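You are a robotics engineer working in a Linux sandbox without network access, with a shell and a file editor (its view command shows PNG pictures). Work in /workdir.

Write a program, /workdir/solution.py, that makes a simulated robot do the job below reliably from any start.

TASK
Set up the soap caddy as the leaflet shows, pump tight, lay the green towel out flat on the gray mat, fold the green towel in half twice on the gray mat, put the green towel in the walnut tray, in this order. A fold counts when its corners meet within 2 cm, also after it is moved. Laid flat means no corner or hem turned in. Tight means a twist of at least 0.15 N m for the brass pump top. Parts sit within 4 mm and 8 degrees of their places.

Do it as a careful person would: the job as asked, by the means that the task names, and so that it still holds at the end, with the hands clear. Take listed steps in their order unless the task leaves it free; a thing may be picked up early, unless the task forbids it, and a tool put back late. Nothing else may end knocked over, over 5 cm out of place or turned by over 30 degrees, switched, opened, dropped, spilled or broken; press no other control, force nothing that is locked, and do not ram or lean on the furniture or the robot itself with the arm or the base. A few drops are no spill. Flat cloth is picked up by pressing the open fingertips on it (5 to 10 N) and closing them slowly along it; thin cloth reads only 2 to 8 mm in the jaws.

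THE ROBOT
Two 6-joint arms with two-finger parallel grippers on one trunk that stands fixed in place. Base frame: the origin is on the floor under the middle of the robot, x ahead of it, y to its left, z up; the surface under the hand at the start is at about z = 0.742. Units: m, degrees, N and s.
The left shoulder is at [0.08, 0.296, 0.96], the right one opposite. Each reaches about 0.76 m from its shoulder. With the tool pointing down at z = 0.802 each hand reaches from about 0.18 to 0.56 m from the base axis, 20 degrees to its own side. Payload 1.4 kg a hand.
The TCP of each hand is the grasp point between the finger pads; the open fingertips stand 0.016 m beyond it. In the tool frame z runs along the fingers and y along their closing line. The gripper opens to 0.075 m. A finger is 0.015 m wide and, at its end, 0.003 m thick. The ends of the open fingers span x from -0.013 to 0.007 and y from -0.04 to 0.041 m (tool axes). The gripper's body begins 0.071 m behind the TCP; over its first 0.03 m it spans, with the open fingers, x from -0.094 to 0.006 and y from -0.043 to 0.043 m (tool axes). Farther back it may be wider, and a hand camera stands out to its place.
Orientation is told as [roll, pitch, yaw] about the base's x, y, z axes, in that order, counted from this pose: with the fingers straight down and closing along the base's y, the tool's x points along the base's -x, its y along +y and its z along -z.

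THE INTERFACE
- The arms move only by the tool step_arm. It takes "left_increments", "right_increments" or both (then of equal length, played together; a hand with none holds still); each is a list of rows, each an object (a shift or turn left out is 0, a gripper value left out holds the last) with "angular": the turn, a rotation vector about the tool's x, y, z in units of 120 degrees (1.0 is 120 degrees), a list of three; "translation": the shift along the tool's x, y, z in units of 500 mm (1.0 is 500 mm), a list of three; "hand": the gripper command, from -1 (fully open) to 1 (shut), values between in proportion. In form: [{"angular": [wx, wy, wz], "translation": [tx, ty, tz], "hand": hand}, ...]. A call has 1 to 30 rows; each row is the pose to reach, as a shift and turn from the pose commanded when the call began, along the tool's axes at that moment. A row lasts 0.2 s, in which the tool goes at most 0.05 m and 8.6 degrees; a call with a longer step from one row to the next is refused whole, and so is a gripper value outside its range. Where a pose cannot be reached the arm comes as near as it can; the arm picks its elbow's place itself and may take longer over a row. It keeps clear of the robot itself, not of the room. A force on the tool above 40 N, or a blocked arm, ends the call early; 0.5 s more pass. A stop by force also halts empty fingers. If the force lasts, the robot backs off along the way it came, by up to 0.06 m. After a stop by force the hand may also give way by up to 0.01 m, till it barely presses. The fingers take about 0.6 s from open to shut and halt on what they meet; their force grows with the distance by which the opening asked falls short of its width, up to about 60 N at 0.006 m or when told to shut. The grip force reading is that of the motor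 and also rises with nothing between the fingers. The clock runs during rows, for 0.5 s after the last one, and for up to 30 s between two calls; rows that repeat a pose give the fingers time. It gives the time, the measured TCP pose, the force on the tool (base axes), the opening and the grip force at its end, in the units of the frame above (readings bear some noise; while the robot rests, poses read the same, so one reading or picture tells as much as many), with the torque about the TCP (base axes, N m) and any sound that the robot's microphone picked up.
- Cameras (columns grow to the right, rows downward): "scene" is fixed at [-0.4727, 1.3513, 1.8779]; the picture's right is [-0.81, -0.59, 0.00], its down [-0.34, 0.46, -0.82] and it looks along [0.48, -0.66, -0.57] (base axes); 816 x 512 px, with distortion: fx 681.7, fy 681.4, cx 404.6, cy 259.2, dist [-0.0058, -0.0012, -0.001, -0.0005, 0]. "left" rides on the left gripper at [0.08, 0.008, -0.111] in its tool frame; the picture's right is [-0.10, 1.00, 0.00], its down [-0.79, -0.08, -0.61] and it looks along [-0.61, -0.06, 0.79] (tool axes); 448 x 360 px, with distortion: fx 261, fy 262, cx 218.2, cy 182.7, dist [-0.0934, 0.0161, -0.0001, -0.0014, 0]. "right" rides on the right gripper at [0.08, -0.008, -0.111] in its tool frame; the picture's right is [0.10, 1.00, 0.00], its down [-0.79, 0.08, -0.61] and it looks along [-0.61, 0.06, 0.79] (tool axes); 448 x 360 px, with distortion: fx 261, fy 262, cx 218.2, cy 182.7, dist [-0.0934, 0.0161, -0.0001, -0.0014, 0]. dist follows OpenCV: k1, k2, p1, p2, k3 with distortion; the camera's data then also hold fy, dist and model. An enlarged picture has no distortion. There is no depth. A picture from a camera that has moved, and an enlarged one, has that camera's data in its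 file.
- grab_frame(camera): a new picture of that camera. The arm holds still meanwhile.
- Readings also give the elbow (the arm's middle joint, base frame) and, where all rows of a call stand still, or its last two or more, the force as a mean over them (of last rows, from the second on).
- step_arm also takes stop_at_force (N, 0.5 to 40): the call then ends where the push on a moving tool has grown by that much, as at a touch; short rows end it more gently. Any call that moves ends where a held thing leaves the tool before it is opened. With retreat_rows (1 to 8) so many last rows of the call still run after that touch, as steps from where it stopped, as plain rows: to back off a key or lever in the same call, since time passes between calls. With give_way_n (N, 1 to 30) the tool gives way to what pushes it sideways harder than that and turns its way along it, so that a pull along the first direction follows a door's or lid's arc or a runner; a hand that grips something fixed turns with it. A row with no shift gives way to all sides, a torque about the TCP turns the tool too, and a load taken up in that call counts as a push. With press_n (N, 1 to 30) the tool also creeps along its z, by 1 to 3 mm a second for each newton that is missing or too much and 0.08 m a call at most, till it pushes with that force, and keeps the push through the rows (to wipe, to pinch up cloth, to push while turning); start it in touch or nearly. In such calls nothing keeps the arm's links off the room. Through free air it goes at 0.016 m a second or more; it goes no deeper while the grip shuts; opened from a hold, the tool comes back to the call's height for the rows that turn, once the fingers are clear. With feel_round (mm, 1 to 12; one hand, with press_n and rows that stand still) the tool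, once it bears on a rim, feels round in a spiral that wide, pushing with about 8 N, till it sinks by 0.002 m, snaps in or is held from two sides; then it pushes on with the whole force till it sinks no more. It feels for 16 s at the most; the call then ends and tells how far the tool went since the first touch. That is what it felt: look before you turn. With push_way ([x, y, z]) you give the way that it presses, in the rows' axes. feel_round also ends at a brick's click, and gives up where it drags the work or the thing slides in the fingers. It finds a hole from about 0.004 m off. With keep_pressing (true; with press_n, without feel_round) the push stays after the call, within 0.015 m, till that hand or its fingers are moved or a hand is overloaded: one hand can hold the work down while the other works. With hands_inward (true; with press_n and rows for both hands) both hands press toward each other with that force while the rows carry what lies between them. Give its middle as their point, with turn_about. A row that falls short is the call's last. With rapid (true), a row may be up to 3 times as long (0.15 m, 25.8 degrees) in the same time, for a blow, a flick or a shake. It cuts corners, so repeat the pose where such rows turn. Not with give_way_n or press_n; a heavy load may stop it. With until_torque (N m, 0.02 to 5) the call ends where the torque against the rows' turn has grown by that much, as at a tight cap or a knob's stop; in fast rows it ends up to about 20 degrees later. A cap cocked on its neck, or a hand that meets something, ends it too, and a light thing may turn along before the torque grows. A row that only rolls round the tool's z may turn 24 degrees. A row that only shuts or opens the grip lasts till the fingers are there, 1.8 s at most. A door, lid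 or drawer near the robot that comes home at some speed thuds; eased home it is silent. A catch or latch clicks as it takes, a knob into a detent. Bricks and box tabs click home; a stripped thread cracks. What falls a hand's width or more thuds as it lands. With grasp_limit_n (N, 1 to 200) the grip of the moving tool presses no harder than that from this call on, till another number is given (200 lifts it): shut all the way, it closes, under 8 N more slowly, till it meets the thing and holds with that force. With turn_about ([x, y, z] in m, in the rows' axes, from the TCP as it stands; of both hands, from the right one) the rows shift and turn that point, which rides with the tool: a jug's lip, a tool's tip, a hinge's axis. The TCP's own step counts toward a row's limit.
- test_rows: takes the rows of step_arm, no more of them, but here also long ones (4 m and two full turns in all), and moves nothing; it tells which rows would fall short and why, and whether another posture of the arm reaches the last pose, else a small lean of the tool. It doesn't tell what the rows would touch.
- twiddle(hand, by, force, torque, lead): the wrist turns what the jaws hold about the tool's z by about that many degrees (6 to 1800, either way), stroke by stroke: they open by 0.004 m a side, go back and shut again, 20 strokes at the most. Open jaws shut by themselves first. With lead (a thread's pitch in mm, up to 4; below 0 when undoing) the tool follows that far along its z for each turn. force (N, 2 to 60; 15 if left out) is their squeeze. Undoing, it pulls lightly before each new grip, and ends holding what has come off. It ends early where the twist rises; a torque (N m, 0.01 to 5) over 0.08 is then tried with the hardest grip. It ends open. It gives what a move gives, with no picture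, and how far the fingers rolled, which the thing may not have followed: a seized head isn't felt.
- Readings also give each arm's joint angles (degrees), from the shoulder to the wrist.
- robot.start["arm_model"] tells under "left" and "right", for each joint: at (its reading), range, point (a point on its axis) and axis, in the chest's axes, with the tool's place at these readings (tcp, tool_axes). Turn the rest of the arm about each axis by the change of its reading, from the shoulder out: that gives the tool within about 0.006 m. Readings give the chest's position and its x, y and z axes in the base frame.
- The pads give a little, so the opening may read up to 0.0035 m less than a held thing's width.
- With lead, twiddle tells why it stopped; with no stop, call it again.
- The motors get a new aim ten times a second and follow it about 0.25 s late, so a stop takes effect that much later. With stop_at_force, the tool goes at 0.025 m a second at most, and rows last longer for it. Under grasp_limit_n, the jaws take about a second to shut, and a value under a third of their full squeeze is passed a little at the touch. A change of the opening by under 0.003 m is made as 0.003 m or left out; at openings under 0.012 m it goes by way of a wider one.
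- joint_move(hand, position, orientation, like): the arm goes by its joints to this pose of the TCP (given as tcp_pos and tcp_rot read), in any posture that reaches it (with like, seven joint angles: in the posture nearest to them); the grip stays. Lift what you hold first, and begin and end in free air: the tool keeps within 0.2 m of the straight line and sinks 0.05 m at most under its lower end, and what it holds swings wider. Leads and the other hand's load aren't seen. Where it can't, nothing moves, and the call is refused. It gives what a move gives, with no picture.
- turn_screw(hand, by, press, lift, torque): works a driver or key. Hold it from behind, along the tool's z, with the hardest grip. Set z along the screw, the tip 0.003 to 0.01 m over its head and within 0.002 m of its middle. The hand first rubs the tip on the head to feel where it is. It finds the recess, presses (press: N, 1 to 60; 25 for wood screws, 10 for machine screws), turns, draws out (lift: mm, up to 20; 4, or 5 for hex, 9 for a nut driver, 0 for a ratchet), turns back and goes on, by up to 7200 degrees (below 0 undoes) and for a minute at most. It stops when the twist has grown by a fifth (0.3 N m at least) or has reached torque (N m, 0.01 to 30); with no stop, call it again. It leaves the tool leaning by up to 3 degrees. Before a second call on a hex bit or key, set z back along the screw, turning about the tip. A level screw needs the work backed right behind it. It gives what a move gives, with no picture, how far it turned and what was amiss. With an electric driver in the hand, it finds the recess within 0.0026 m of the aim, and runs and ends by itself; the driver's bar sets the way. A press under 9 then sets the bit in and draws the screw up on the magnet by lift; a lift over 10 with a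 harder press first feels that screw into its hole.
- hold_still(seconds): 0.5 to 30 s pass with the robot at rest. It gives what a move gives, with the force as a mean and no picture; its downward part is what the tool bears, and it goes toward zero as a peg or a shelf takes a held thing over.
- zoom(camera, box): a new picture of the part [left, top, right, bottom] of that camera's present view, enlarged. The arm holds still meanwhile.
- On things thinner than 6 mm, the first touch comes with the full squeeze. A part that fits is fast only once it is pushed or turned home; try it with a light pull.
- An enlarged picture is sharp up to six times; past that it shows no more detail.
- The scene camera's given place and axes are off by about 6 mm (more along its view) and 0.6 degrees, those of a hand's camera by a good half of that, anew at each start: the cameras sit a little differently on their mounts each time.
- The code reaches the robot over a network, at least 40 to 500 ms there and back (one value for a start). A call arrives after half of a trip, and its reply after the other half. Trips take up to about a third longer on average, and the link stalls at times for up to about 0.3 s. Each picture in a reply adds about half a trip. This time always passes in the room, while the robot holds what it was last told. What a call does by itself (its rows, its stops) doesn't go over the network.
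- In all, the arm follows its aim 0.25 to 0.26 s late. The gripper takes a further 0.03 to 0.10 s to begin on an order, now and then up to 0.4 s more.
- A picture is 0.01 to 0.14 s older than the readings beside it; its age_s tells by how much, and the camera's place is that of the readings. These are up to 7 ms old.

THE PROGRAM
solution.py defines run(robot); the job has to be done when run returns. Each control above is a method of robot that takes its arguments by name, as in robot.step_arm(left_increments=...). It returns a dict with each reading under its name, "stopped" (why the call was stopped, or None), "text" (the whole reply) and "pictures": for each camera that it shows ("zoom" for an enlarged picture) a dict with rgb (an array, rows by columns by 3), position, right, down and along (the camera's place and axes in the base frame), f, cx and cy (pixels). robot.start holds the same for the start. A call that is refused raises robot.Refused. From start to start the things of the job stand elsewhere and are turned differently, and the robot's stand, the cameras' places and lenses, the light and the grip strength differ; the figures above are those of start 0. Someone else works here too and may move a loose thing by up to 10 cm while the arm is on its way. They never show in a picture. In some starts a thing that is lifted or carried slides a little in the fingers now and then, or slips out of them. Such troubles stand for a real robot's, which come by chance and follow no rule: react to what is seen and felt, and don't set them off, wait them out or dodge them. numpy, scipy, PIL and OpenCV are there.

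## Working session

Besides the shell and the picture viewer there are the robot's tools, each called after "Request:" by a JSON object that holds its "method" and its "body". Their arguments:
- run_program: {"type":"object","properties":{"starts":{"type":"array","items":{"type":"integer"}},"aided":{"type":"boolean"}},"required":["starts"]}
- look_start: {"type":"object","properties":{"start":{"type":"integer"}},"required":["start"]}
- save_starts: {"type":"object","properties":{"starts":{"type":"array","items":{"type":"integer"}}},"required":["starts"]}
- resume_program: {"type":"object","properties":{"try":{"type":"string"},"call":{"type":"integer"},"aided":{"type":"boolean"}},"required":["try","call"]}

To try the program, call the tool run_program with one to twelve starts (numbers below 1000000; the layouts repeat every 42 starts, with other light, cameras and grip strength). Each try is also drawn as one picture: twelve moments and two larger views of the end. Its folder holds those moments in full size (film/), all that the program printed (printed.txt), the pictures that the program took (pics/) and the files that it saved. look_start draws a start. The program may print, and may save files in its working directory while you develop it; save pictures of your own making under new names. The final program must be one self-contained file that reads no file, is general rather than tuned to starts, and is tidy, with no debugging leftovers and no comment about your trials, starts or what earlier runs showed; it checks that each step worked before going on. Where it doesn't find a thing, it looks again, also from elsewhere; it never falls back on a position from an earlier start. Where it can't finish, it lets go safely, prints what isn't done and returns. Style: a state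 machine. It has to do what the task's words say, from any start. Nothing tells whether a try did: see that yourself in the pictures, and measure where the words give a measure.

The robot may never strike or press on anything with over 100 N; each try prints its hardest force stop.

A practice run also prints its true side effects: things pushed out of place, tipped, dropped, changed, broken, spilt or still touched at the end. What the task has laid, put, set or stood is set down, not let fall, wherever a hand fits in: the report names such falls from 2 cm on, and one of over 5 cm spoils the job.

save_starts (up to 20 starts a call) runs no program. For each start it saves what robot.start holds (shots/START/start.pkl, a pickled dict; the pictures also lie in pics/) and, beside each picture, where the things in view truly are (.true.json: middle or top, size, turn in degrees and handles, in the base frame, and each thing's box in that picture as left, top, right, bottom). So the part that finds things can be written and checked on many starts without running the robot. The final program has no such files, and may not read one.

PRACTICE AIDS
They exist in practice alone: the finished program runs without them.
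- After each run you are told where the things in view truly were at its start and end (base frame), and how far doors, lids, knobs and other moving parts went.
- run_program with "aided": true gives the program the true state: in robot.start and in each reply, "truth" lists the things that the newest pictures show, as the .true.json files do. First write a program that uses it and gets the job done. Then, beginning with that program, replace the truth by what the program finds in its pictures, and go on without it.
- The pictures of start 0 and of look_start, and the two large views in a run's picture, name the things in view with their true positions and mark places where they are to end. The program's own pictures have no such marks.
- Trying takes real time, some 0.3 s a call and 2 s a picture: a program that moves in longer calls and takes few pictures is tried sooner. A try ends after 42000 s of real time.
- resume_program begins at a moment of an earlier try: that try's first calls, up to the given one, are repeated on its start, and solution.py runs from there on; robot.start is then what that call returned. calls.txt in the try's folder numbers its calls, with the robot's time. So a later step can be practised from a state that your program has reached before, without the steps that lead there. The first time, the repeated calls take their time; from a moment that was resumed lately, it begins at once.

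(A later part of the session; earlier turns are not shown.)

View /workdir/dev/sheet0.png

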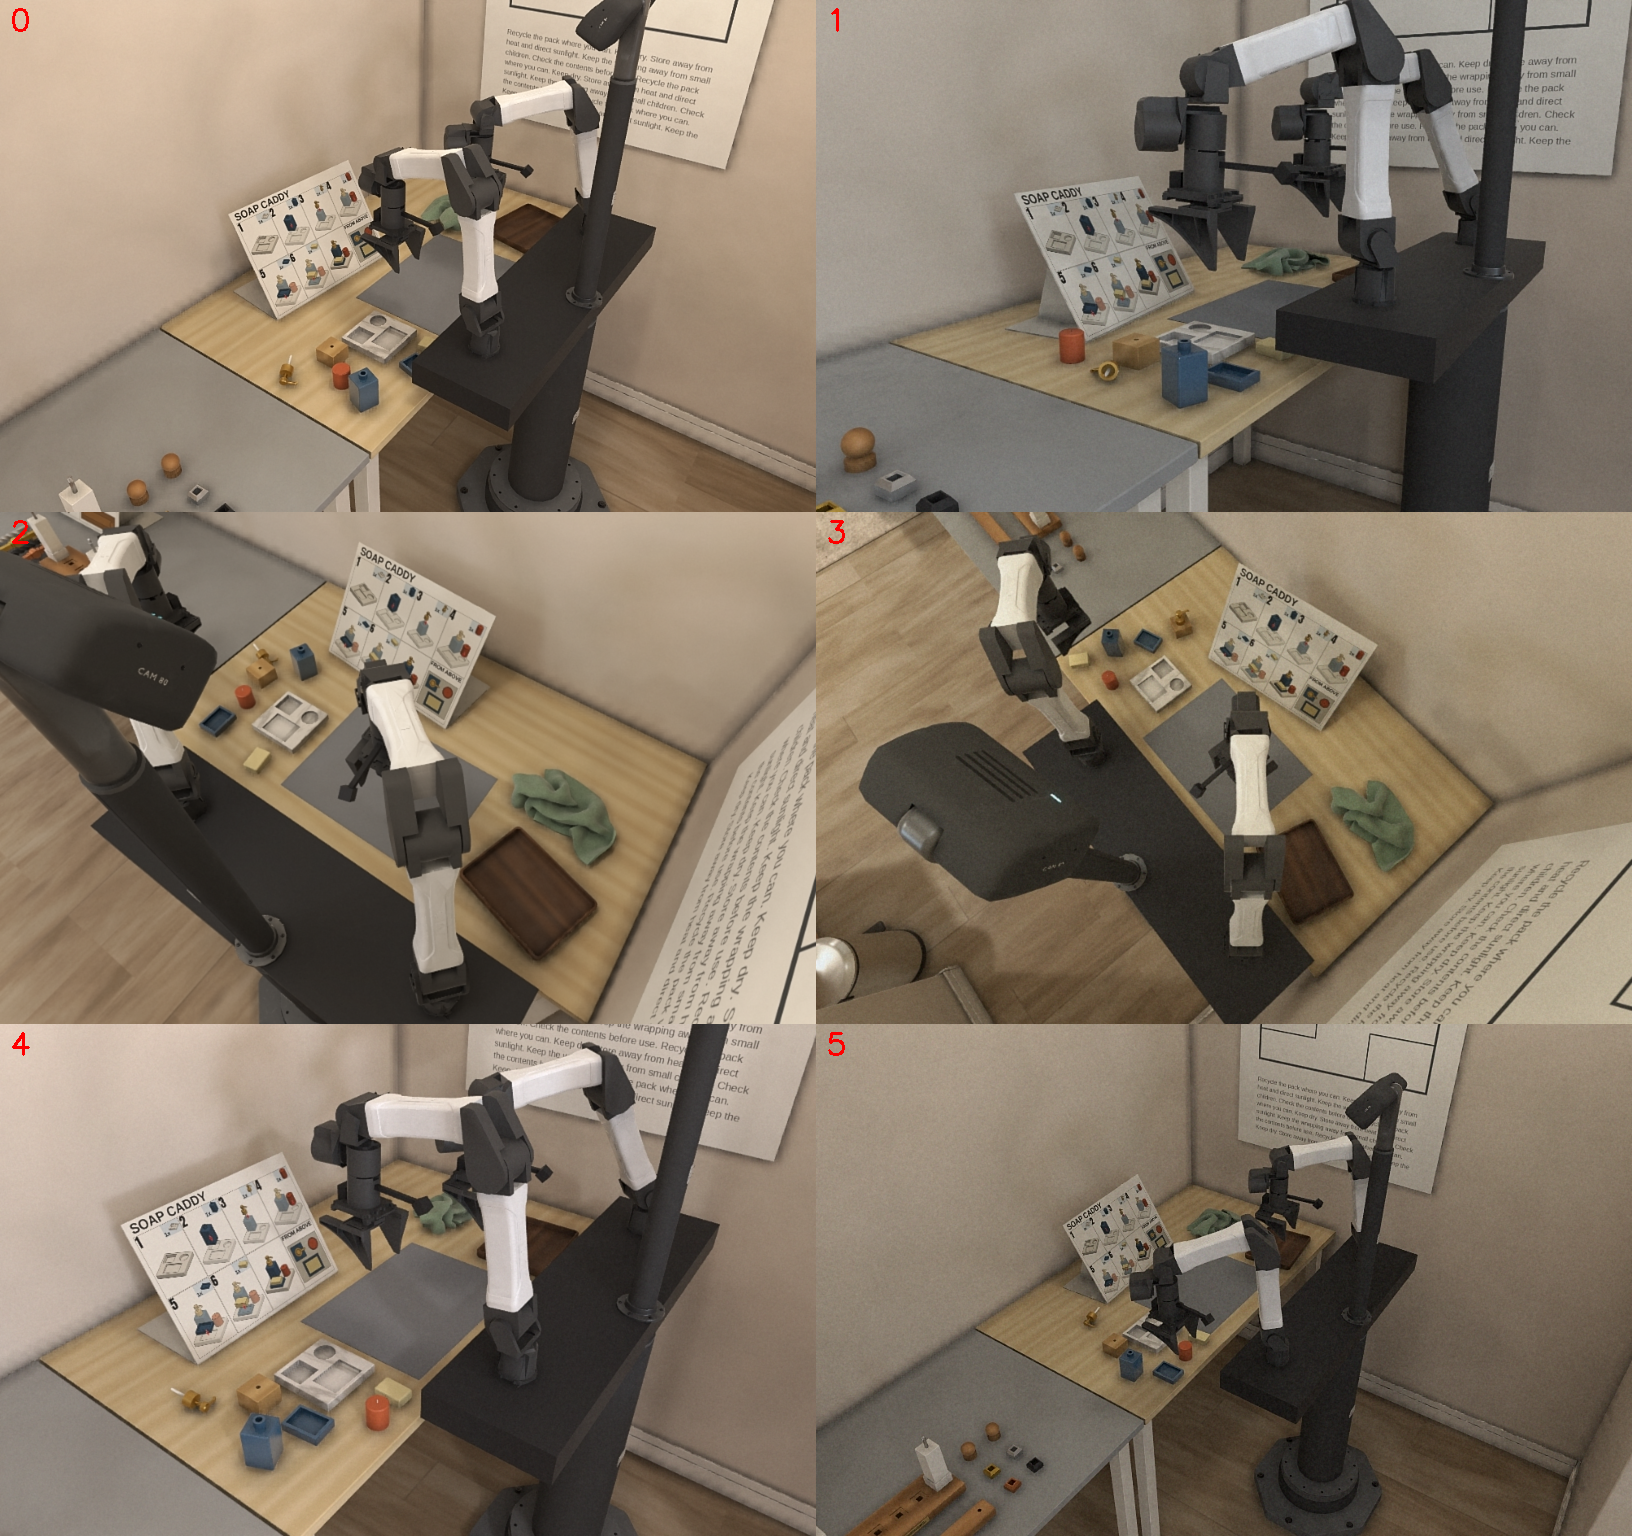

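Request:
{"method": "save_starts", "body": {"starts": [20,21,22,23,24,25,26,27,28,29,30,31,32,33,34,35,36,37,38,39]}}

```text
shots/20: start.pkl, pics/000_scene.true.json, pics/000_right.true.json, pics/000_left.true.json
shots/21: start.pkl, pics/000_scene.true.json, pics/000_right.true.json, pics/000_left.true.json
shots/22: start.pkl, pics/000_scene.true.json, pics/000_right.true.json, pics/000_left.true.json
shots/23: start.pkl, pics/000_scene.true.json, pics/000_right.true.json, pics/000_left.true.json
shots/24: start.pkl, pics/000_scene.true.json, pics/000_right.true.json, pics/000_left.true.json
shots/25: start.pkl, pics/000_scene.true.json, pics/000_right.true.json, pics/000_left.true.json
shots/26: start.pkl, pics/000_scene.true.json, pics/000_right.true.json, pics/000_left.true.json
shots/27: start.pkl, pics/000_scene.true.json, pics/000_right.true.json, pics/000_left.true.json
shots/28: start.pkl, pics/000_scene.true.json, pics/000_right.true.json, pics/000_left.true.json
shots/29: start.pkl, pics/000_scene.true.json, pics/000_right.true.json, pics/000_left.true.json
shots/30: start.pkl, pics/000_scene.true.json, pics/000_right.true.json, pics/000_left.true.json
shots/31: start.pkl, pics/000_scene.true.json, pics/000_right.true.json, pics/000_left.true.json
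shots/32: start.pkl, pics/000_scene.true.json, pics/000_right.true.json, pics/000_left.true.json
shots/33: start.pkl, pics/000_scene.true.json, pics/000_right.true.json, pics/000_left.true.json
shots/34: start.pkl, pics/000_scene.true.json, pics/000_right.true.json, pics/000_left.true.json
shots/35: start.pkl, pics/000_scene.true.json, pics/000_right.true.json, pics/000_left.true.json
shots/36: start.pkl, pics/000_scene.true.json, pics/000_right.true.json, pics/000_left.true.json
shots/37: start.pkl, pics/000_scene.true.json, pics/000_right.true.json, pics/000_left.true.json
shots/38: start.pkl, pics/000_scene.true.json, pics/000_right.true.json, pics/000_left.true.json
shots/39: start.pkl, pics/000_scene.true.json, pics/000_right.true.json, pics/000_left.true.json
```

```bash
cd /workdir; cat > dev/table.py <<'E'
import pickle, numpy as np, json,sys
for s in range(int(sys.argv[1]),int(sys.argv[2])):
    d=pickle.load(open(f'shots/{s}/start.pkl','rb'))
    p=d['pictures']['scene']
    seen={}
    for c in ('scene','left','right'):
        for t in json.load(open(f'shots/{s}/pics/000_{c}.true.json'))['things']:
            seen[t['name']]=t
    out=f'{s:2d} '
    for n,k in (('gray mat','mat'),('marble soap caddy','cad'),('pump stand','st'),('brass pump top','pump'),('square soap bottle','bot'),('green towel','tow'),('soap caddy leaflet','leaf')):
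        t=seen.get(n)
        if t:
            c=t.get('centre',t.get('top'))
            out+=f" {k} {c[0]:.2f},{c[1]:.2f}"
            if k in('pump','cad','leaf'): out+=f" y{t['yaw']:.0f}"
            if k=='pump': out+=f" t{t['tilt']} z{c[2]}"
    print(out)
E
python3 dev/table.py 20 40
cat > solution.py <<'E'
import numpy as np
def run(robot):
    print(robot.start.get('truth'))
    T=robot.start['truth']
    r=robot.grab_frame(camera='scene')
    print(r['text'])
    print(type(r['truth']))
    T=r['truth']
    if isinstance(T,dict): T=T.get('things',T)
    for t in T:
        if 'box' in t and t['name'] in ('soap caddy leaflet','brass pump top','square soap bottle','marble soap caddy','green towel','soap dish','votive candle'):
            b=t['box']
            r=robot.zoom(camera='scene',box=[max(b[0]-15,0),max(b[1]-15,0),min(b[2]+15,816),min(b[3]+15,512)])
            print(t['name'],r['text'],{k:(v if k!='rgb' else v.shape) for k,v in r['pictures']['zoom'].items()})
E
```

```text
20  mat 0.41,0.01 cad 0.40,0.31 y-90 st 0.45,0.43 pump 0.26,0.54 y-94 t101 z0.755 bot 0.60,0.47 tow 0.58,-0.35
21  mat 0.51,0.01 cad 0.50,0.31 y-90 st 0.55,0.43 pump 0.47,0.45 y-52 t101 z0.755 bot 0.69,0.43 tow 0.63,-0.36
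22  mat 0.46,-0.04 cad 0.45,0.26 y-90 st 0.52,0.38 pump 0.55,0.39 y-173 t101 z0.755 bot 0.43,0.47 tow 0.60,-0.47
23  mat 0.41,0.01 cad 0.40,0.31 y-90 st 0.46,0.44 pump 0.48,0.42 y-140 t4 z0.785 bot 0.37,0.43 tow 0.61,-0.35
24  mat 0.46,-0.04 cad 0.45,0.26 y-90 st 0.50,0.38 pump 0.59,0.45 y-15 t101 z0.755 bot 0.38,0.50 tow 0.64,-0.39
25  mat 0.41,0.10 cad 0.40,0.41 y-90 st 0.45,0.53 pump 0.54,0.52 y-65 t101 z0.755 bot 0.27,0.54 tow 0.55,-0.26
26  mat 0.41,0.01 cad 0.40,0.31 y-90 st 0.51,0.44 pump 0.47,0.43 y-11 t101 z0.755 bot 0.59,0.54 tow 0.54,-0.40
27  mat 0.35,0.10 cad 0.35,0.41 y-90 st 0.40,0.53 pump 0.19,0.62 y79 t101 z0.755 bot 0.26,0.53 tow 0.49,-0.29
28  mat 0.41,0.01 cad 0.40,0.31 y-90 st 0.45,0.43 pump 0.66,0.37 y-94 t101 z0.755 bot 0.32,0.43 tow 0.62,-0.33
29  mat 0.35,0.10 cad 0.35,0.41 y-90 st 0.40,0.53 pump 0.49,0.53 y13 t101 z0.755 bot 0.30,0.60 tow 0.53,-0.27
30  mat 0.46,0.15 cad 0.45,0.46 y-90 st 0.50,0.58 pump 0.60,0.51 y55 t101 z0.755 bot 0.46,0.66 tow 0.59,-0.21
31  mat 0.51,0.01 cad 0.50,0.31 y-90 st 0.48,0.43 pump 0.49,0.43 y13 t0 z0.784 bot 0.36,0.39 tow 0.68,-0.34
32  mat 0.46,0.06 cad 0.45,0.36 y-90 st 0.50,0.48 pump 0.61,0.50 y75 t101 z0.755 bot 0.29,0.58 tow 0.62,-0.30
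33  mat 0.51,0.01 cad 0.50,0.31 y-90 st 0.61,0.47 pump 0.59,0.49 y-89 t4 z0.785 bot 0.37,0.52 tow 0.64,-0.41
34  mat 0.41,0.01 cad 0.40,0.31 y-90 st 0.45,0.43 pump 0.43,0.54 y-86 t101 z0.755 bot 0.36,0.43 tow 0.58,-0.35
35  mat 0.46,-0.04 cad 0.45,0.26 y-90 st 0.50,0.38 pump 0.55,0.46 y-5 t101 z0.755 bot 0.40,0.46 tow 0.64,-0.40
36  mat 0.46,0.06 cad 0.45,0.36 y-90 st 0.50,0.48 pump 0.71,0.43 y-150 t101 z0.755 bot 0.46,0.56 tow 0.61,-0.35
37  mat 0.35,-0.04 cad 0.35,0.26 y-90 st 0.40,0.38 pump 0.44,0.37 y131 t101 z0.755 bot 0.38,0.47 tow 0.54,-0.43
38  mat 0.51,0.01 cad 0.50,0.31 y-90 st 0.55,0.43 pump 0.44,0.50 y91 t101 z0.755 bot 0.65,0.50 tow 0.71,-0.37
39  mat 0.35,0.15 cad 0.35,0.46 y-90 st 0.49,0.47 pump 0.51,0.51 y-128 t101 z0.759 bot 0.23,0.66 tow 0.55,-0.21
```

Request:
{"method": "run_program", "body": {"starts": [4], "aided": true}}

```text
start 4: the program ran to its end; ended at 0 s after 1 calls; force stops 0; side effects: none; picture: runs/004_start4/film.png
truly, at the start (base frame, m): square soap bottle middle [0.349, 0.62, 0.785], turned 114.0 degrees; votive candle middle [0.246, 0.445, 0.765], turned -106.0 degrees; soap dish middle [0.336, 0.527, 0.749], turned 6.0 degrees; guest soap middle [0.263, 0.375, 0.751], turned -1.0 degrees; brass pump top middle [0.55, 0.603, 0.755], turned -77.0 degrees; green towel middle [0.556, -0.275, 0.763], its own corners [[0.581, -0.181, 0.743], [0.505, -0.261, 0.743], [0.453, -0.378, 0.771], [0.63, -0.212, 0.743]], 34% lying open; gray mat top [0.405, 0.105, 0.742], turned -90.0 degrees; walnut tray top [0.311, -0.254, 0.746], turned -87.0 degrees; marble soap caddy middle [0.4, 0.41, 0.751], turned -90.0 degrees; pump stand middle [0.449, 0.533, 0.76], turned -90.0 degrees; walnut tray middle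 [0.311, -0.254, 0.751], turned -87.0 degrees; soap caddy leaflet middle [0.718, 0.323, 0.873], turned -90.0 degrees
truly, at the end (base frame, m): square soap bottle middle [0.349, 0.62, 0.785], turned 114.0 degrees; votive candle middle [0.246, 0.445, 0.765], turned -106.0 degrees; soap dish middle [0.336, 0.527, 0.749], turned 6.0 degrees; guest soap middle [0.263, 0.375, 0.751], turned -1.0 degrees; brass pump top middle [0.55, 0.603, 0.755], turned -77.0 degrees; green towel middle [0.556, -0.275, 0.763], its own corners [[0.581, -0.181, 0.743], [0.505, -0.261, 0.743], [0.453, -0.378, 0.771], [0.63, -0.212, 0.743]], 34% lying open; gray mat top [0.405, 0.105, 0.742], turned -90.0 degrees; walnut tray top [0.311, -0.254, 0.746], turned -87.0 degrees; marble soap caddy middle [0.4, 0.41, 0.751], turned -90.0 degrees; pump stand middle [0.449, 0.533, 0.76], turned -90.0 degrees; walnut tray middle [0.311, -0.254, 0.751], turned -87.0 degrees; soap caddy leaflet middle [0.718, 0.323, 0.873], turned -90.0 degrees
[{'name': 'square soap bottle', 'centre': [0.349, 0.62, 0.785], 'size': [0.05, 0.05, 0.09], 'yaw': 114.0, 'tilt': 0, 'foot_top_z': [0.74, 0.83]}, {'name': 'votive candle', 'centre': [0.246, 0.445, 0.765], 'size': [0.042, 0.042, 0.05], 'yaw': -106.0, 'tilt': 0, 'foot_top_z': [0.74, 0.79]}, {'name': 'soap dish', 'centre': [0.336, 0.527, 0.749], 'size': [0.076, 0.056, 0.018], 'yaw': 6.0, 'tilt': 0, 'foot_top_z': [0.74, 0.758]}, {'name': 'guest soap', 'centre': [0.263, 0.375, 0.751], 'size': [0.06, 0.04, 0.022], 'yaw': -1.0, 'tilt': 0, 'foot_top_z': [0.74, 0.762]}, {'name': 'brass pump top', 'centre': [0.55, 0.603, 0.755], 'size': [0.048, 0.03, 0.081], 'yaw': -77.0, 'tilt': 101, 'foot_top_z': [0.728, 0.782]}, {'name': 'green towel', 'centre': [0.556, -0.275, 0.763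], 'corners': [[0.524, -0.176, 0.773], [0.453, -0.378, 0.771], [0.582, -0.393, 0.76], [0.649, -0.232, 0.745]], 'top_z': 0.804, 'own_corners': [[0.581, -0.181, 0.743], [0.505, -0.261, 0.743], [0.453, -0.378, 0.771], [0.63, -0.212, 0.743]], 'lies_open': 0.34}, {'name': 'gray mat', 'top': [0.405, 0.105, 0.742], 'size': [0.41, 0.31], 'yaw': -90.0}, {'name': 'walnut tray', 'top': [0.311, -0.254, 0.746], 'size': [0.218, 0.168], 'yaw': -87.0}, {'name': 'marble soap caddy', 'centre': [0.4, 0.41, 0.751], 'size': [0.136, 0.136, 0.022], 'yaw': -90.0, 'tilt': 0, 'foot_top_z': [0.74, 0.762]}, {'name': 'pump stand', 'centre': [0.449, 0.533, 0.76], 'size': [0.056, 0.056, 0.04], 'yaw': -90.0, 'tilt': 0, 'foot_top_z': [0.74, 0.78]}, {'name': 'walnut tray', 'centre': [0.311, -0.254, 0.751], 'size': [0.23, 0.18, 0.022], 'yaw': -87.0, 'tilt': 0, 'foot_top_z': [0.74, 0.762]}, {'name': 'soap caddy leaflet', 'centre': [0.718, 0.323, 0.873], 'size': [0.42, 0.193, 0.265], 'yaw': -90.0, 'tilt': 0, 'foot_top_z': [0.74, 1.005]}]
taken
<class 'list'>
```

```bash
cd /workdir; cat > solution.py <<'E'
import numpy as np, os, time
def proj(p,X):
    d=np.array(X)-p['position']
    z=d@p['along']
    return p['cx']+p['f']*(d@p['right'])/z, p['cy']+p['f']*(d@p['down'])/z, z
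def run(robot):
    p=robot.start['pictures']['scene']
    for t in robot.start['truth']:
        if 'centre' in t and t['name'] in ('soap caddy leaflet','brass pump top','square soap bottle','marble soap caddy','green towel','soap dish','votive candle'):
            u,v,z=proj(p,t['centre'])
            h=max(max(t.get('size',[.25]))*0.6*p['f']/z,35)
            t0=time.time()
            r=robot.zoom(camera='scene',box=[int(max(u-h,0)),int(max(v-h,0)),int(min(u+h,816)),int(min(v+h,512))])
            print(t['name'],h,time.time()-t0,r['text'],{k:(v if k!='rgb' else v.shape) for k,v in r['pictures']['zoom'].items()})
            if t['name']=='soap caddy leaflet':
                for du,dv in ((-50,-15),(30,-45),(-10,50),(55,15)):
                    robot.zoom(camera='scene',box=[int(u+du-55),int(v+dv-50),int(u+du+55),int(v+dv+50)])
    r=robot.zoom(camera='left',box=[200,0,350,120])
    print({k:(v if k!='rgb' else v.shape) for k,v in r['pictures']['zoom'].items()})
    r=robot.zoom(camera='left',box=[0,0,448,360])
    print({k:(v if k!='rgb' else v.shape) for k,v in r['pictures']['zoom'].items()})
    t0=time.time()
    r=robot.step_arm(left_increments=[{'translation':[0,0,0.02*(i+1)]} for i in range(5)])
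    print(time.time()-t0,r['text'],r.keys(),r['pictures'].keys())
    t0=time.time()
    r=robot.hold_still(seconds=10)
    print(time.time()-t0,r['text'],r.keys(),r['pictures'].keys())
    t0=time.time()
    r=robot.test_rows(left_increments=[{'translation':[-0.2*(i+1),0,0]} for i in range(5)])
    print(time.time()-t0,r['text'],r.keys(),r['pictures'].keys())
E
```

```text
(no output)
```

Request:
{"method": "run_program", "body": {"starts": [4], "aided": true}}

```text
start 4: the program ran to its end; ended at 17 s after 16 calls; force stops 0; side effects: none; picture: runs/005_start4/film.png
truly, at the start (base frame, m): square soap bottle middle [0.349, 0.62, 0.785], turned 114.0 degrees; votive candle middle [0.246, 0.445, 0.765], turned -106.0 degrees; soap dish middle [0.336, 0.527, 0.749], turned 6.0 degrees; guest soap middle [0.263, 0.375, 0.751], turned -1.0 degrees; brass pump top middle [0.55, 0.603, 0.755], turned -77.0 degrees; green towel middle [0.556, -0.275, 0.763], its own corners [[0.581, -0.181, 0.743], [0.505, -0.261, 0.743], [0.453, -0.378, 0.771], [0.63, -0.212, 0.743]], 34% lying open; gray mat top [0.405, 0.105, 0.742], turned -90.0 degrees; walnut tray top [0.311, -0.254, 0.746], turned -87.0 degrees; marble soap caddy middle [0.4, 0.41, 0.751], turned -90.0 degrees; pump stand middle [0.449, 0.533, 0.76], turned -90.0 degrees; walnut tray middle [0.311, -0.254, 0.751], turned -87.0 degrees; soap caddy leaflet middle [0.718, 0.323, 0.873], turned -90.0 degrees
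truly, at the end (base frame, m): square soap bottle middle [0.349, 0.62, 0.785], turned 114.0 degrees; votive candle middle [0.246, 0.445, 0.765], turned -106.0 degrees; soap dish middle [0.336, 0.527, 0.749], turned 6.0 degrees; guest soap middle [0.263, 0.375, 0.751], turned -1.0 degrees; brass pump top middle [0.55, 0.603, 0.755], turned -77.0 degrees; green towel middle [0.556, -0.275, 0.763], its own corners [[0.581, -0.181, 0.743], [0.505, -0.261, 0.743], [0.453, -0.378, 0.771], [0.63, -0.212, 0.743]], 34% lying open; gray mat top [0.405, 0.105, 0.742], turned -90.0 degrees; walnut tray top [0.311, -0.254, 0.746], turned -87.0 degrees; marble soap caddy middle [0.4, 0.41, 0.751], turned -90.0 degrees; pump stand middle [0.449, 0.533, 0.76], turned -90.0 degrees; walnut tray middle [0.311, -0.254, 0.751], turned -87.0 degrees; soap caddy leaflet middle [0.718, 0.323, 0.873], turned -90.0 degrees
_elbow: [0.124, 0.3021, 1.22]
right_tcp_pos: [0.2714, 0.0139, 0.9614]
right_tcp_rot: [0.3, 0.2, 0.3]
right_contact_force: [0.1, 0.6, -0.2]
right_wrist_torque: [0.01, -0.01, 0.02]
right_grip_width: 0.0749
right_gripper_force: 0.0
right_joint angles: [50.7, 30.1, 0.0, 70.7, 79.1, 89.7, 50.4]
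right_elbow: [0.1561, -0.1822, 1.188]
left joints allow a turn about the tool's z of: [120.0, -120.0]
chest position: [0.0001, 0.0, 0.9599]
chest axes: [[1.0, 0.0, 0.0], [0.0, 1.0, 0.0], [0.0, 0.0, 1.0]] dict_keys(['stopped', 'text', 'clock', 'left_tcp_pos', 'left_tcp_rot', 'left_contact_force', 'left_wrist_torque', 'left_grip_width', 'left_gripper_force', 'left_joint angles', 'left_elbow', 'right_tcp_pos', 'right_tcp_rot', 'right_contact_force', 'right_wrist_torque', 'right_grip_width', 'right_gripper_force', 'right_joint angles', 'right_elbow', "left joints allow a turn about the tool's z of", 'chest position', 'chest axes', 'truth', 'pictures']) dict_keys([])
4.4844746589660645 clock: 16.6
left_tcp_pos: [0.3326, 0.3118, 0.95]
left_tcp_rot: [0.6, -0.6, 0.1]
left_contact_force: [-0.6, -0.6, 2.4]
left_mean force: [0.91, 0.07, 1.94]
left_wrist_torque: [0.0, -0.01, 0.0]
left_grip_width: 0.0749
left_gripper_force: 0.1
left_joint angles: [-1.8, 9.5, 0.0, 101.0, 68.8, 90.6, -1.7]
left_elbow: [0.124, 0.3021, 1.22]
right_tcp_pos: [0.2714, 0.0139, 0.9614]
right_tcp_rot: [0.3, 0.2, 0.3]
right_contact_force: [-0.7, 0.6, 0.1]
right_mean force: [0.08, 0.08, 0.1]
right_wrist_torque: [0.01, -0.03, 0.0]
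right_grip_width: 0.0749
right_gripper_force: 0.1
right_joint angles: [50.7, 30.1, 0.0, 70.7, 79.1, 89.7, 50.4]
right_elbow: [0.1561, -0.1822, 1.188]
chest position: [0.0001, 0.0, 0.9599]
chest axes: [[1.0, 0.0, 0.0], [0.0, 1.0, 0.0], [0.0, 0.0, 1.0]] dict_keys(['stopped', 'text', 'clock', 'left_tcp_pos', 'left_tcp_rot', 'left_contact_force', 'left_mean force', 'left_wrist_torque', 'left_grip_width', 'left_gripper_force', 'left_joint angles', 'left_elbow', 'right_tcp_pos', 'right_tcp_rot', 'right_contact_force', 'right_mean force', 'right_wrist_torque', 'right_grip_width', 'right_gripper_force', 'right_joint angles', 'right_elbow', 'chest position', 'chest axes', 'truth', 'pictures']) dict_keys([])
1.8067491054534912 left hand would fall short: row 2, 3, 4, 5 (row 2: joint 4 at its end (1 is at the shoulder); short by 0.049 m and 0.0 degrees; no clear posture reaches the last pose from here) dict_keys(['stopped', 'text', 'left hand would fall short', 'truth', 'pictures']) dict_keys([])
```

```bash
cd /workdir; ls -R runs/005_start4; cat runs/005_start4/calls.txt; head -c 7000 runs/005_start4/printed.txt | cut -c1-420 | grep -v '^right_\|^left_\|^chest p'
```

```text
runs/005_start4:
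calls.txt
film
film.png
pics
printed.txt
solution.py

runs/005_start4/film:
00_0s.png
01_0s.png
02_6s.png
03_6s.png
04_6s.png
05_6s.png
06_17s.png
07_17s.png
08_17s.png
09_17s.png
10_17s.png
11_17s.png

runs/005_start4/pics:
000_left.json
000_left.png
000_right.json
000_right.png
000_scene.json
000_scene.png
001_zoom.json
001_zoom.png
002_zoom.json
002_zoom.png
003_zoom.json
003_zoom.png
004_zoom.json
004_zoom.png
005_zoom.json
005_zoom.png
006_zoom.json
006_zoom.png
007_zoom.json
007_zoom.png
008_zoom.json
008_zoom.png
009_zoom.json
009_zoom.png
010_zoom.json
010_zoom.png
011_zoom.json
011_zoom.png
012_zoom.json
012_zoom.png
013_zoom.json
013_zoom.png
1 0.1 s zoom
2 0.5 s zoom
3 0.8 s zoom
4 1.2 s zoom
5 1.5 s zoom
6 1.9 s zoom
7 2.2 s zoom
8 2.5 s zoom
9 2.8 s zoom
10 3.2 s zoom
11 3.5 s zoom
12 3.8 s zoom
13 4.1 s zoom
14 5.9 s step_arm
15 16.6 s hold_still
16 16.9 s test_rows
square soap bottle 35 0.5609273910522461 7.26 times; it has an f, cx and cy of its own {'position': array([-0.2985,  1.1199,  1.6392]), 'right': array([-0.8093, -0.5874,  0.    ]), 'down': array([-0.3386,  0.4665, -0.8171]), 'along': array([ 0.48  , -0.6613, -0.5764]), 'f': 4948.3, 'cx': 1414.6, 'cy': -812.7, 'age_s': 0.035, 'rgb': (510, 816, 3)}
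votive candle 35 0.5407314300537109 7.28 times; it has an f, cx and cy of its own {'position': array([-0.2985,  1.1199,  1.6392]), 'right': array([-0.8093, -0.5874,  0.    ]), 'down': array([-0.3386,  0.4665, -0.8171]), 'along': array([ 0.48  , -0.6613, -0.5764]), 'f': 4959.8, 'cx': 594.2, 'cy': -625.0, 'age_s': 0.051, 'rgb': (510, 816, 3)}
soap dish 35 0.5693747997283936 7.26 times; it has an f, cx and cy of its own {'position': array([-0.2985,  1.1199,  1.6392]), 'right': array([-0.8093, -0.5874,  0.    ]), 'down': array([-0.3386,  0.4665, -0.8171]), 'along': array([ 0.48  , -0.6613, -0.5764]), 'f': 4948.3, 'cx': 1087.8, 'cy': -710.4, 'age_s': 0.043, 'rgb': (510, 816, 3)}
brass pump top 35 0.49785304069519043 7.27 times; it has an f, cx and cy of its own {'position': array([-0.2985,  1.1199,  1.6392]), 'right': array([-0.8093, -0.5874,  0.    ]), 'down': array([-0.3386,  0.4665, -0.8171]), 'along': array([ 0.48  , -0.6613, -0.5764]), 'f': 4954.0, 'cx': 1917.2, 'cy': -508.3, 'age_s': 0.052, 'rgb': (510, 816, 3)}
green towel 55.644465955020095 0.5957310199737549 4.59 times; it has an f, cx and cy of its own {'position': array([-0.2985,  1.1199,  1.6392]), 'right': array([-0.8093, -0.5874,  0.    ]), 'down': array([-0.3386,  0.4665, -0.8171]), 'along': array([ 0.48  , -0.6613, -0.5764]), 'f': 3130.8, 'cx': 192.5, 'cy': 639.2, 'age_s': 0.03, 'rgb': (510, 816, 3)}
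marble soap caddy 42.24722142445479 0.5305438041687012 5.99 times; it has an f, cx and cy of its own {'position': array([-0.2985,  1.1199,  1.6392]), 'right': array([-0.8093, -0.5874,  0.    ]), 'down': array([-0.3386,  0.4665, -0.8171]), 'along': array([ 0.48  , -0.6613, -0.5764]), 'f': 4082.5, 'cx': 869.8, 'cy': -232.7, 'age_s': 0.049, 'rgb': (510, 816, 3)}
soap caddy leaflet 117.9421764883559 0.5354588031768799 2.16 times; it has an f, cx and cy of its own {'position': array([-0.2985,  1.1199,  1.6392]), 'right': array([-0.8093, -0.5874,  0.    ]), 'down': array([-0.3386,  0.4665, -0.8171]), 'along': array([ 0.48  , -0.6613, -0.5764]), 'f': 1471.5, 'cx': 767.8, 'cy': 345.7, 'age_s': 0.044, 'rgb': (510, 816, 3)}
{'position': array([0.251 , 0.3194, 1.1087]), 'right': array([0.0978, 0.9952, 0.0098]), 'down': array([ 0.7859, -0.0832,  0.6127]), 'along': array([ 0.6105, -0.0522, -0.7902]), 'f': 704.2, 'cx': 57.7, 'cy': 527.7, 'age_s': 0.021, 'rgb': (358, 448, 3)}
{'position': array([0.251 , 0.3194, 1.1087]), 'right': array([0.0978, 0.9952, 0.0098]), 'down': array([ 0.7859, -0.0832,  0.6127]), 'along': array([ 0.6105, -0.0522, -0.7902]), 'f': 232.1, 'cx': 216.3, 'cy': 181.9, 'age_s': 0.043, 'rgb': (358, 448, 3)}
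0.8146166801452637 clock: 5.9
left joints allow a turn about the tool's z of: [120.0, -120.0]
chest axes: [[1.0, 0.0, 0.0], [0.0, 1.0, 0.0], [0.0, 0.0, 1.0]] dict_keys(['stopped', 'text', 'clock', 'left_tcp_pos', 'left_tcp_rot', 'left_contact_force', 'left_wrist_torque', 'left_grip_width', 'left_gripper_force', 'left_joint angles', 'left_elbow', 'right_tcp_pos', 'right_tcp_rot', 'right_contact_force', 'right_wrist_torque', 'right_grip_width', 'right_gripper_force', 'right_joint angles', 'right_elbow', "left j
4.4844746589660645 clock: 16.6
chest axes: [[1.0, 0.0, 0.0], [0.0, 1.0, 0.0], [0.0, 0.0, 1.0]] dict_keys(['stopped', 'text', 'clock', 'left_tcp_pos', 'left_tcp_rot', 'left_contact_force', 'left_mean force', 'left_wrist_torque', 'left_grip_width', 'left_gripper_force', 'left_joint angles', 'left_elbow', 'right_tcp_pos', 'right_tcp_rot', 'right_contact_force', 'right_mean force', 'right_wrist_torque', 'right_grip_width', 'right_gripper_force', 'righ
1.8067491054534912 left hand would fall short: row 2, 3, 4, 5 (row 2: joint 4 at its end (1 is at the shoulder); short by 0.049 m and 0.0 degrees; no clear posture reaches the last pose from here) dict_keys(['stopped', 'text', 'left hand would fall short', 'truth', 'pictures']) dict_keys([])
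```

```bash
cd /workdir; cat > dev/mont.py <<'E'
import sys, cv2, numpy as np
# usage: mont.py out cols scale files...
out,cols,scale=sys.argv[1],int(sys.argv[2]),float(sys.argv[3])
ims=[cv2.imread(f) for f in sys.argv[4:]]
ims=[cv2.resize(i,None,fx=scale,fy=scale,interpolation=cv2.INTER_AREA if scale<1 else cv2.INTER_CUBIC) for i in ims]
h=max(i.shape[0] for i in ims); w=max(i.shape[1] for i in ims)
rows=(len(ims)+cols-1)//cols
M=np.zeros((rows*h,cols*w,3),np.uint8)
for k,i in enumerate(ims):
    i=i.copy(); cv2.putText(i,sys.argv[4+k].split('/')[-1][:-4],(3,13),0,0.45,(0,255,255),1)
    M[k//cols*h:k//cols*h+i.shape[0],k%cols*w:k%cols*w+i.shape[1]]=i
cv2.imwrite(out,M)
E
P=runs/005_start4/pics; python3 dev/mont.py dev/a.png 2 1 $P/00{8,9}_zoom.png $P/01{0,1}_zoom.png; python3 dev/mont.py dev/b.png 3 0.65 $P/00{1,2,3,4,5,6}_zoom.png
```

```text
(no output)
```

View /workdir/dev/a.png

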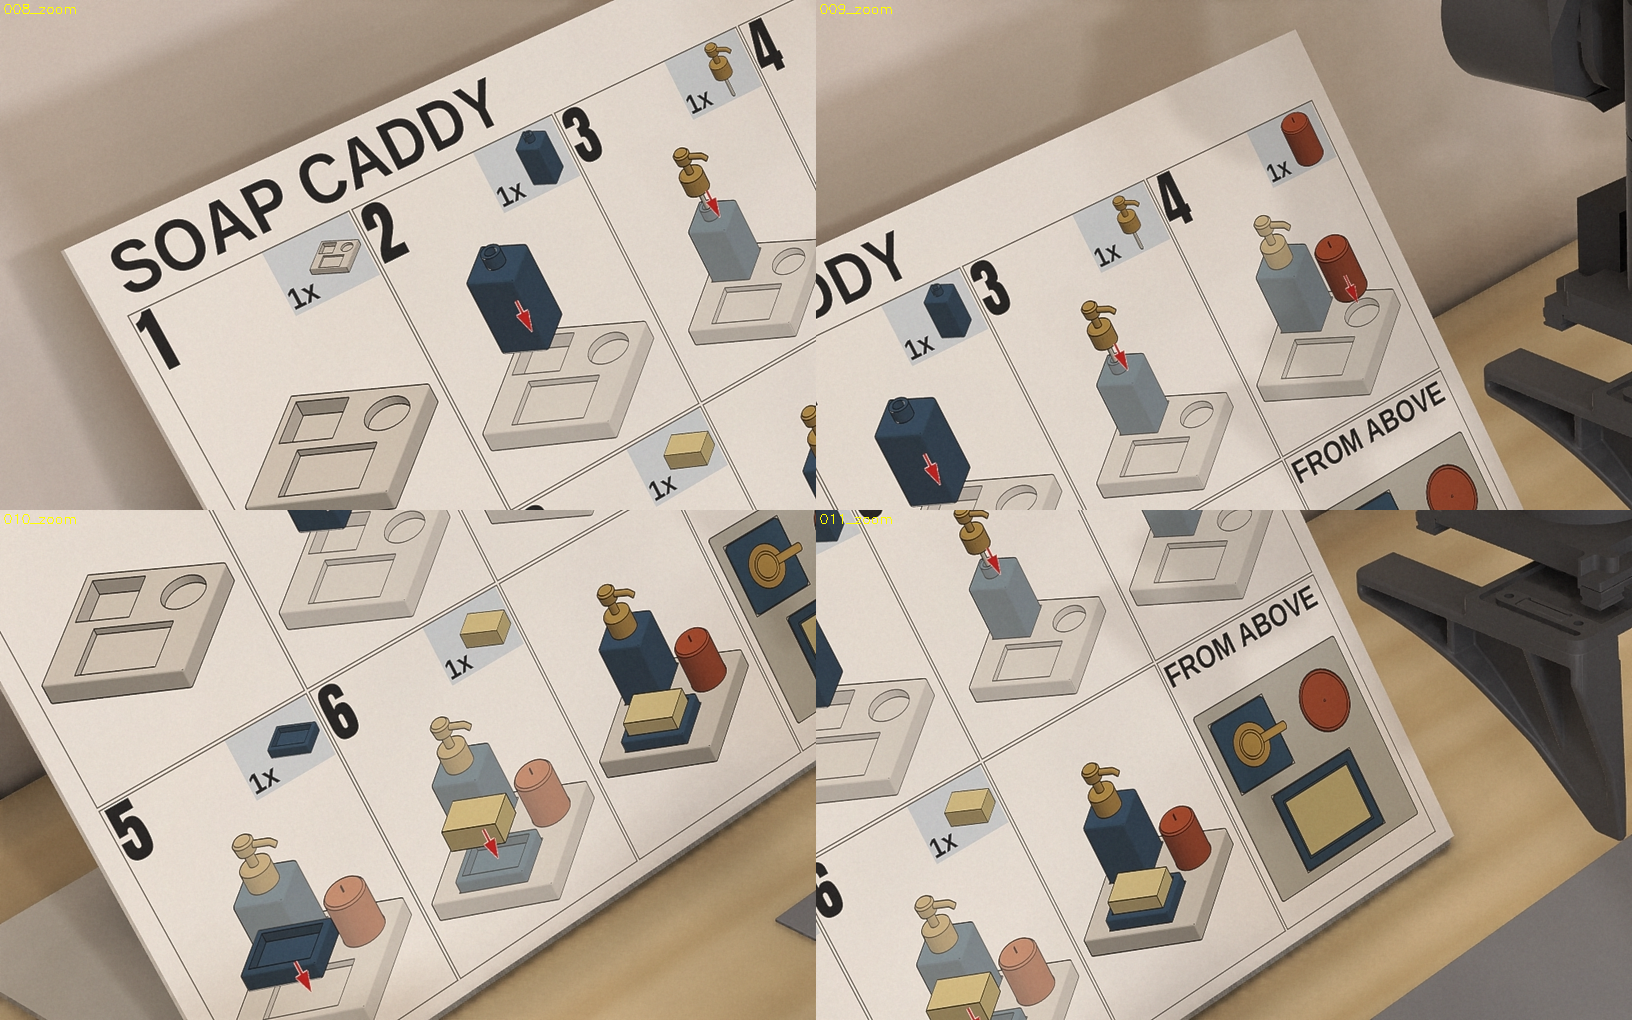

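View /workdir/dev/b.png

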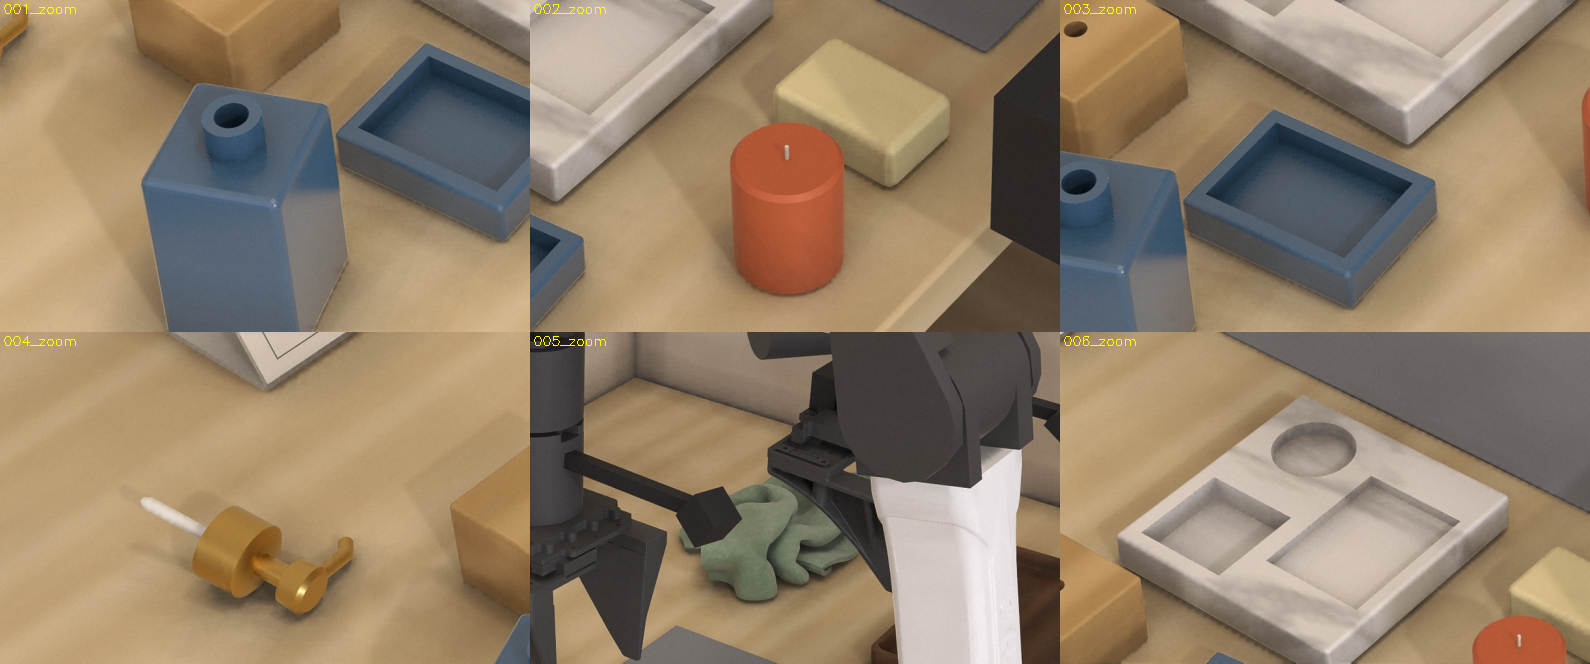

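```bash
cd /workdir; cat > dev/geo.py <<'E'
import pickle, numpy as np
np.set_printoptions(precision=4,suppress=True,linewidth=150)
for s in (0,1,2,3,5):
  d=pickle.load(open(f'shots/{s}/start.pkl','rb'))
  for h in ('left','right'):
    m=d['arm_model'][h]; P=np.array(m['point']); A=np.array(m['axis']); q=m['at']
    R=np.array(m['tool_axes']).T; t=np.array(m['tcp'])
    # closest point between axis5 and axis6
    M=np.c_[A[5],-A[6]]; ab=np.linalg.lstsq(M,P[6]-P[5],rcond=None)[0]; W=P[5]+ab[0]*A[5]; W2=P[6]+ab[1]*A[6]
    f=P[4]-P[3]
    cam=d['pictures'][h]; Rc=np.c_[cam['right'],cam['down'],cam['along']]
    print(s,h,P[0],np.linalg.norm((P[1]-P[0])[:2]).round(4),np.linalg.norm(P[3]-P[1]).round(4),np.linalg.norm(f).round(4),(np.degrees(np.arccos(f[2]/np.linalg.norm(f)))-q[1]-q[3]).round(2),np.linalg.norm(W-P[4]).round(4),np.linalg.norm(W-W2).round(4),R.T@(W-t),R@(W-t), R.T@(cam['position']-np.array(d[h+'_tcp_pos'])))
    if s<2: print((R.T@Rc).T.ravel(), cam['f'],cam['cx'],cam['cy'],cam['dist'])
E
python3 dev/geo.py
```

```text
0 left [ 0.06    0.3    -0.0409] 0.02 0.2641 0.2522 -13.74 0.074 0.0 [-0.044  -0.     -0.1663] [-0.0432 -0.     -0.1665] [ 0.0805  0.0092 -0.1126]
[-0.0976  0.9952  0.     -0.7874 -0.0773 -0.6116 -0.6087 -0.0597  0.7912] 261.0 218.2 182.7 [-0.0934  0.0161 -0.0001 -0.0014  0.    ]
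0 right [ 0.06   -0.3    -0.0409] 0.0199 0.264 0.2522 -13.78 0.074 0.0 [-0.044   0.     -0.1663] [-0.0421  0.     -0.1668] [ 0.0794 -0.0074 -0.1114]
[ 0.0972  0.9952  0.0001 -0.7874  0.077  -0.6117 -0.6088  0.0594  0.7911] 261.0 218.2 182.7 [-0.0934  0.0161 -0.0001 -0.0014  0.    ]
1 left [ 0.06    0.3    -0.0409] 0.02 0.264 0.2522 -13.75 0.074 0.0 [-0.044  -0.0001 -0.1663] [-0.0453 -0.0001 -0.166 ] [ 0.0806  0.0091 -0.1124]
[-0.0981  0.9952 -0.     -0.7873 -0.0776 -0.6118 -0.6087 -0.0599  0.791 ] 261.0 218.2 182.7 [-0.0934  0.0161 -0.0001 -0.0014  0.    ]
1 right [ 0.06   -0.3    -0.0409] 0.02 0.264 0.2522 -13.77 0.074 0.0001 [-0.044   0.0001 -0.1663] [-0.0439  0.0001 -0.1663] [ 0.0795 -0.0071 -0.1115]
[ 0.0971  0.9952 -0.0001 -0.7873  0.0769 -0.6117 -0.6089  0.0595  0.791 ] 261.0 218.2 182.7 [-0.0934  0.0161 -0.0001 -0.0014  0.    ]
2 left [ 0.06    0.3    -0.0409] 0.0201 0.264 0.2523 -13.74 0.074 0.0 [-0.044   0.0001 -0.1663] [-0.0447  0.0001 -0.1661] [ 0.0801  0.0094 -0.1126]
2 right [ 0.06   -0.3    -0.0409] 0.02 0.264 0.2522 -13.77 0.074 0.0 [-0.044  -0.0001 -0.1663] [-0.0443 -0.0001 -0.1662] [ 0.0791 -0.0072 -0.1116]
3 left [ 0.06    0.3    -0.0409] 0.02 0.264 0.2522 -13.76 0.074 0.0 [-0.044  -0.     -0.1663] [-0.0458 -0.     -0.1658] [ 0.0803  0.0095 -0.1126]
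3 right [ 0.06   -0.3    -0.0409] 0.02 0.264 0.2523 -13.77 0.074 0.0 [-0.044  -0.0001 -0.1663] [-0.0454 -0.0001 -0.166 ] [ 0.0791 -0.0073 -0.1116]
5 left [ 0.06    0.3    -0.0409] 0.02 0.264 0.2522 -13.74 0.0739 0.0 [-0.044   0.0001 -0.1663] [-0.0473  0.     -0.1654] [ 0.0808  0.0091 -0.1122]
5 right [ 0.06   -0.3    -0.0409] 0.02 0.264 0.2522 -13.76 0.0741 0.0 [-0.044  -0.     -0.1663] [-0.0411 -0.     -0.167 ] [ 0.0792 -0.0076 -0.1116]
```

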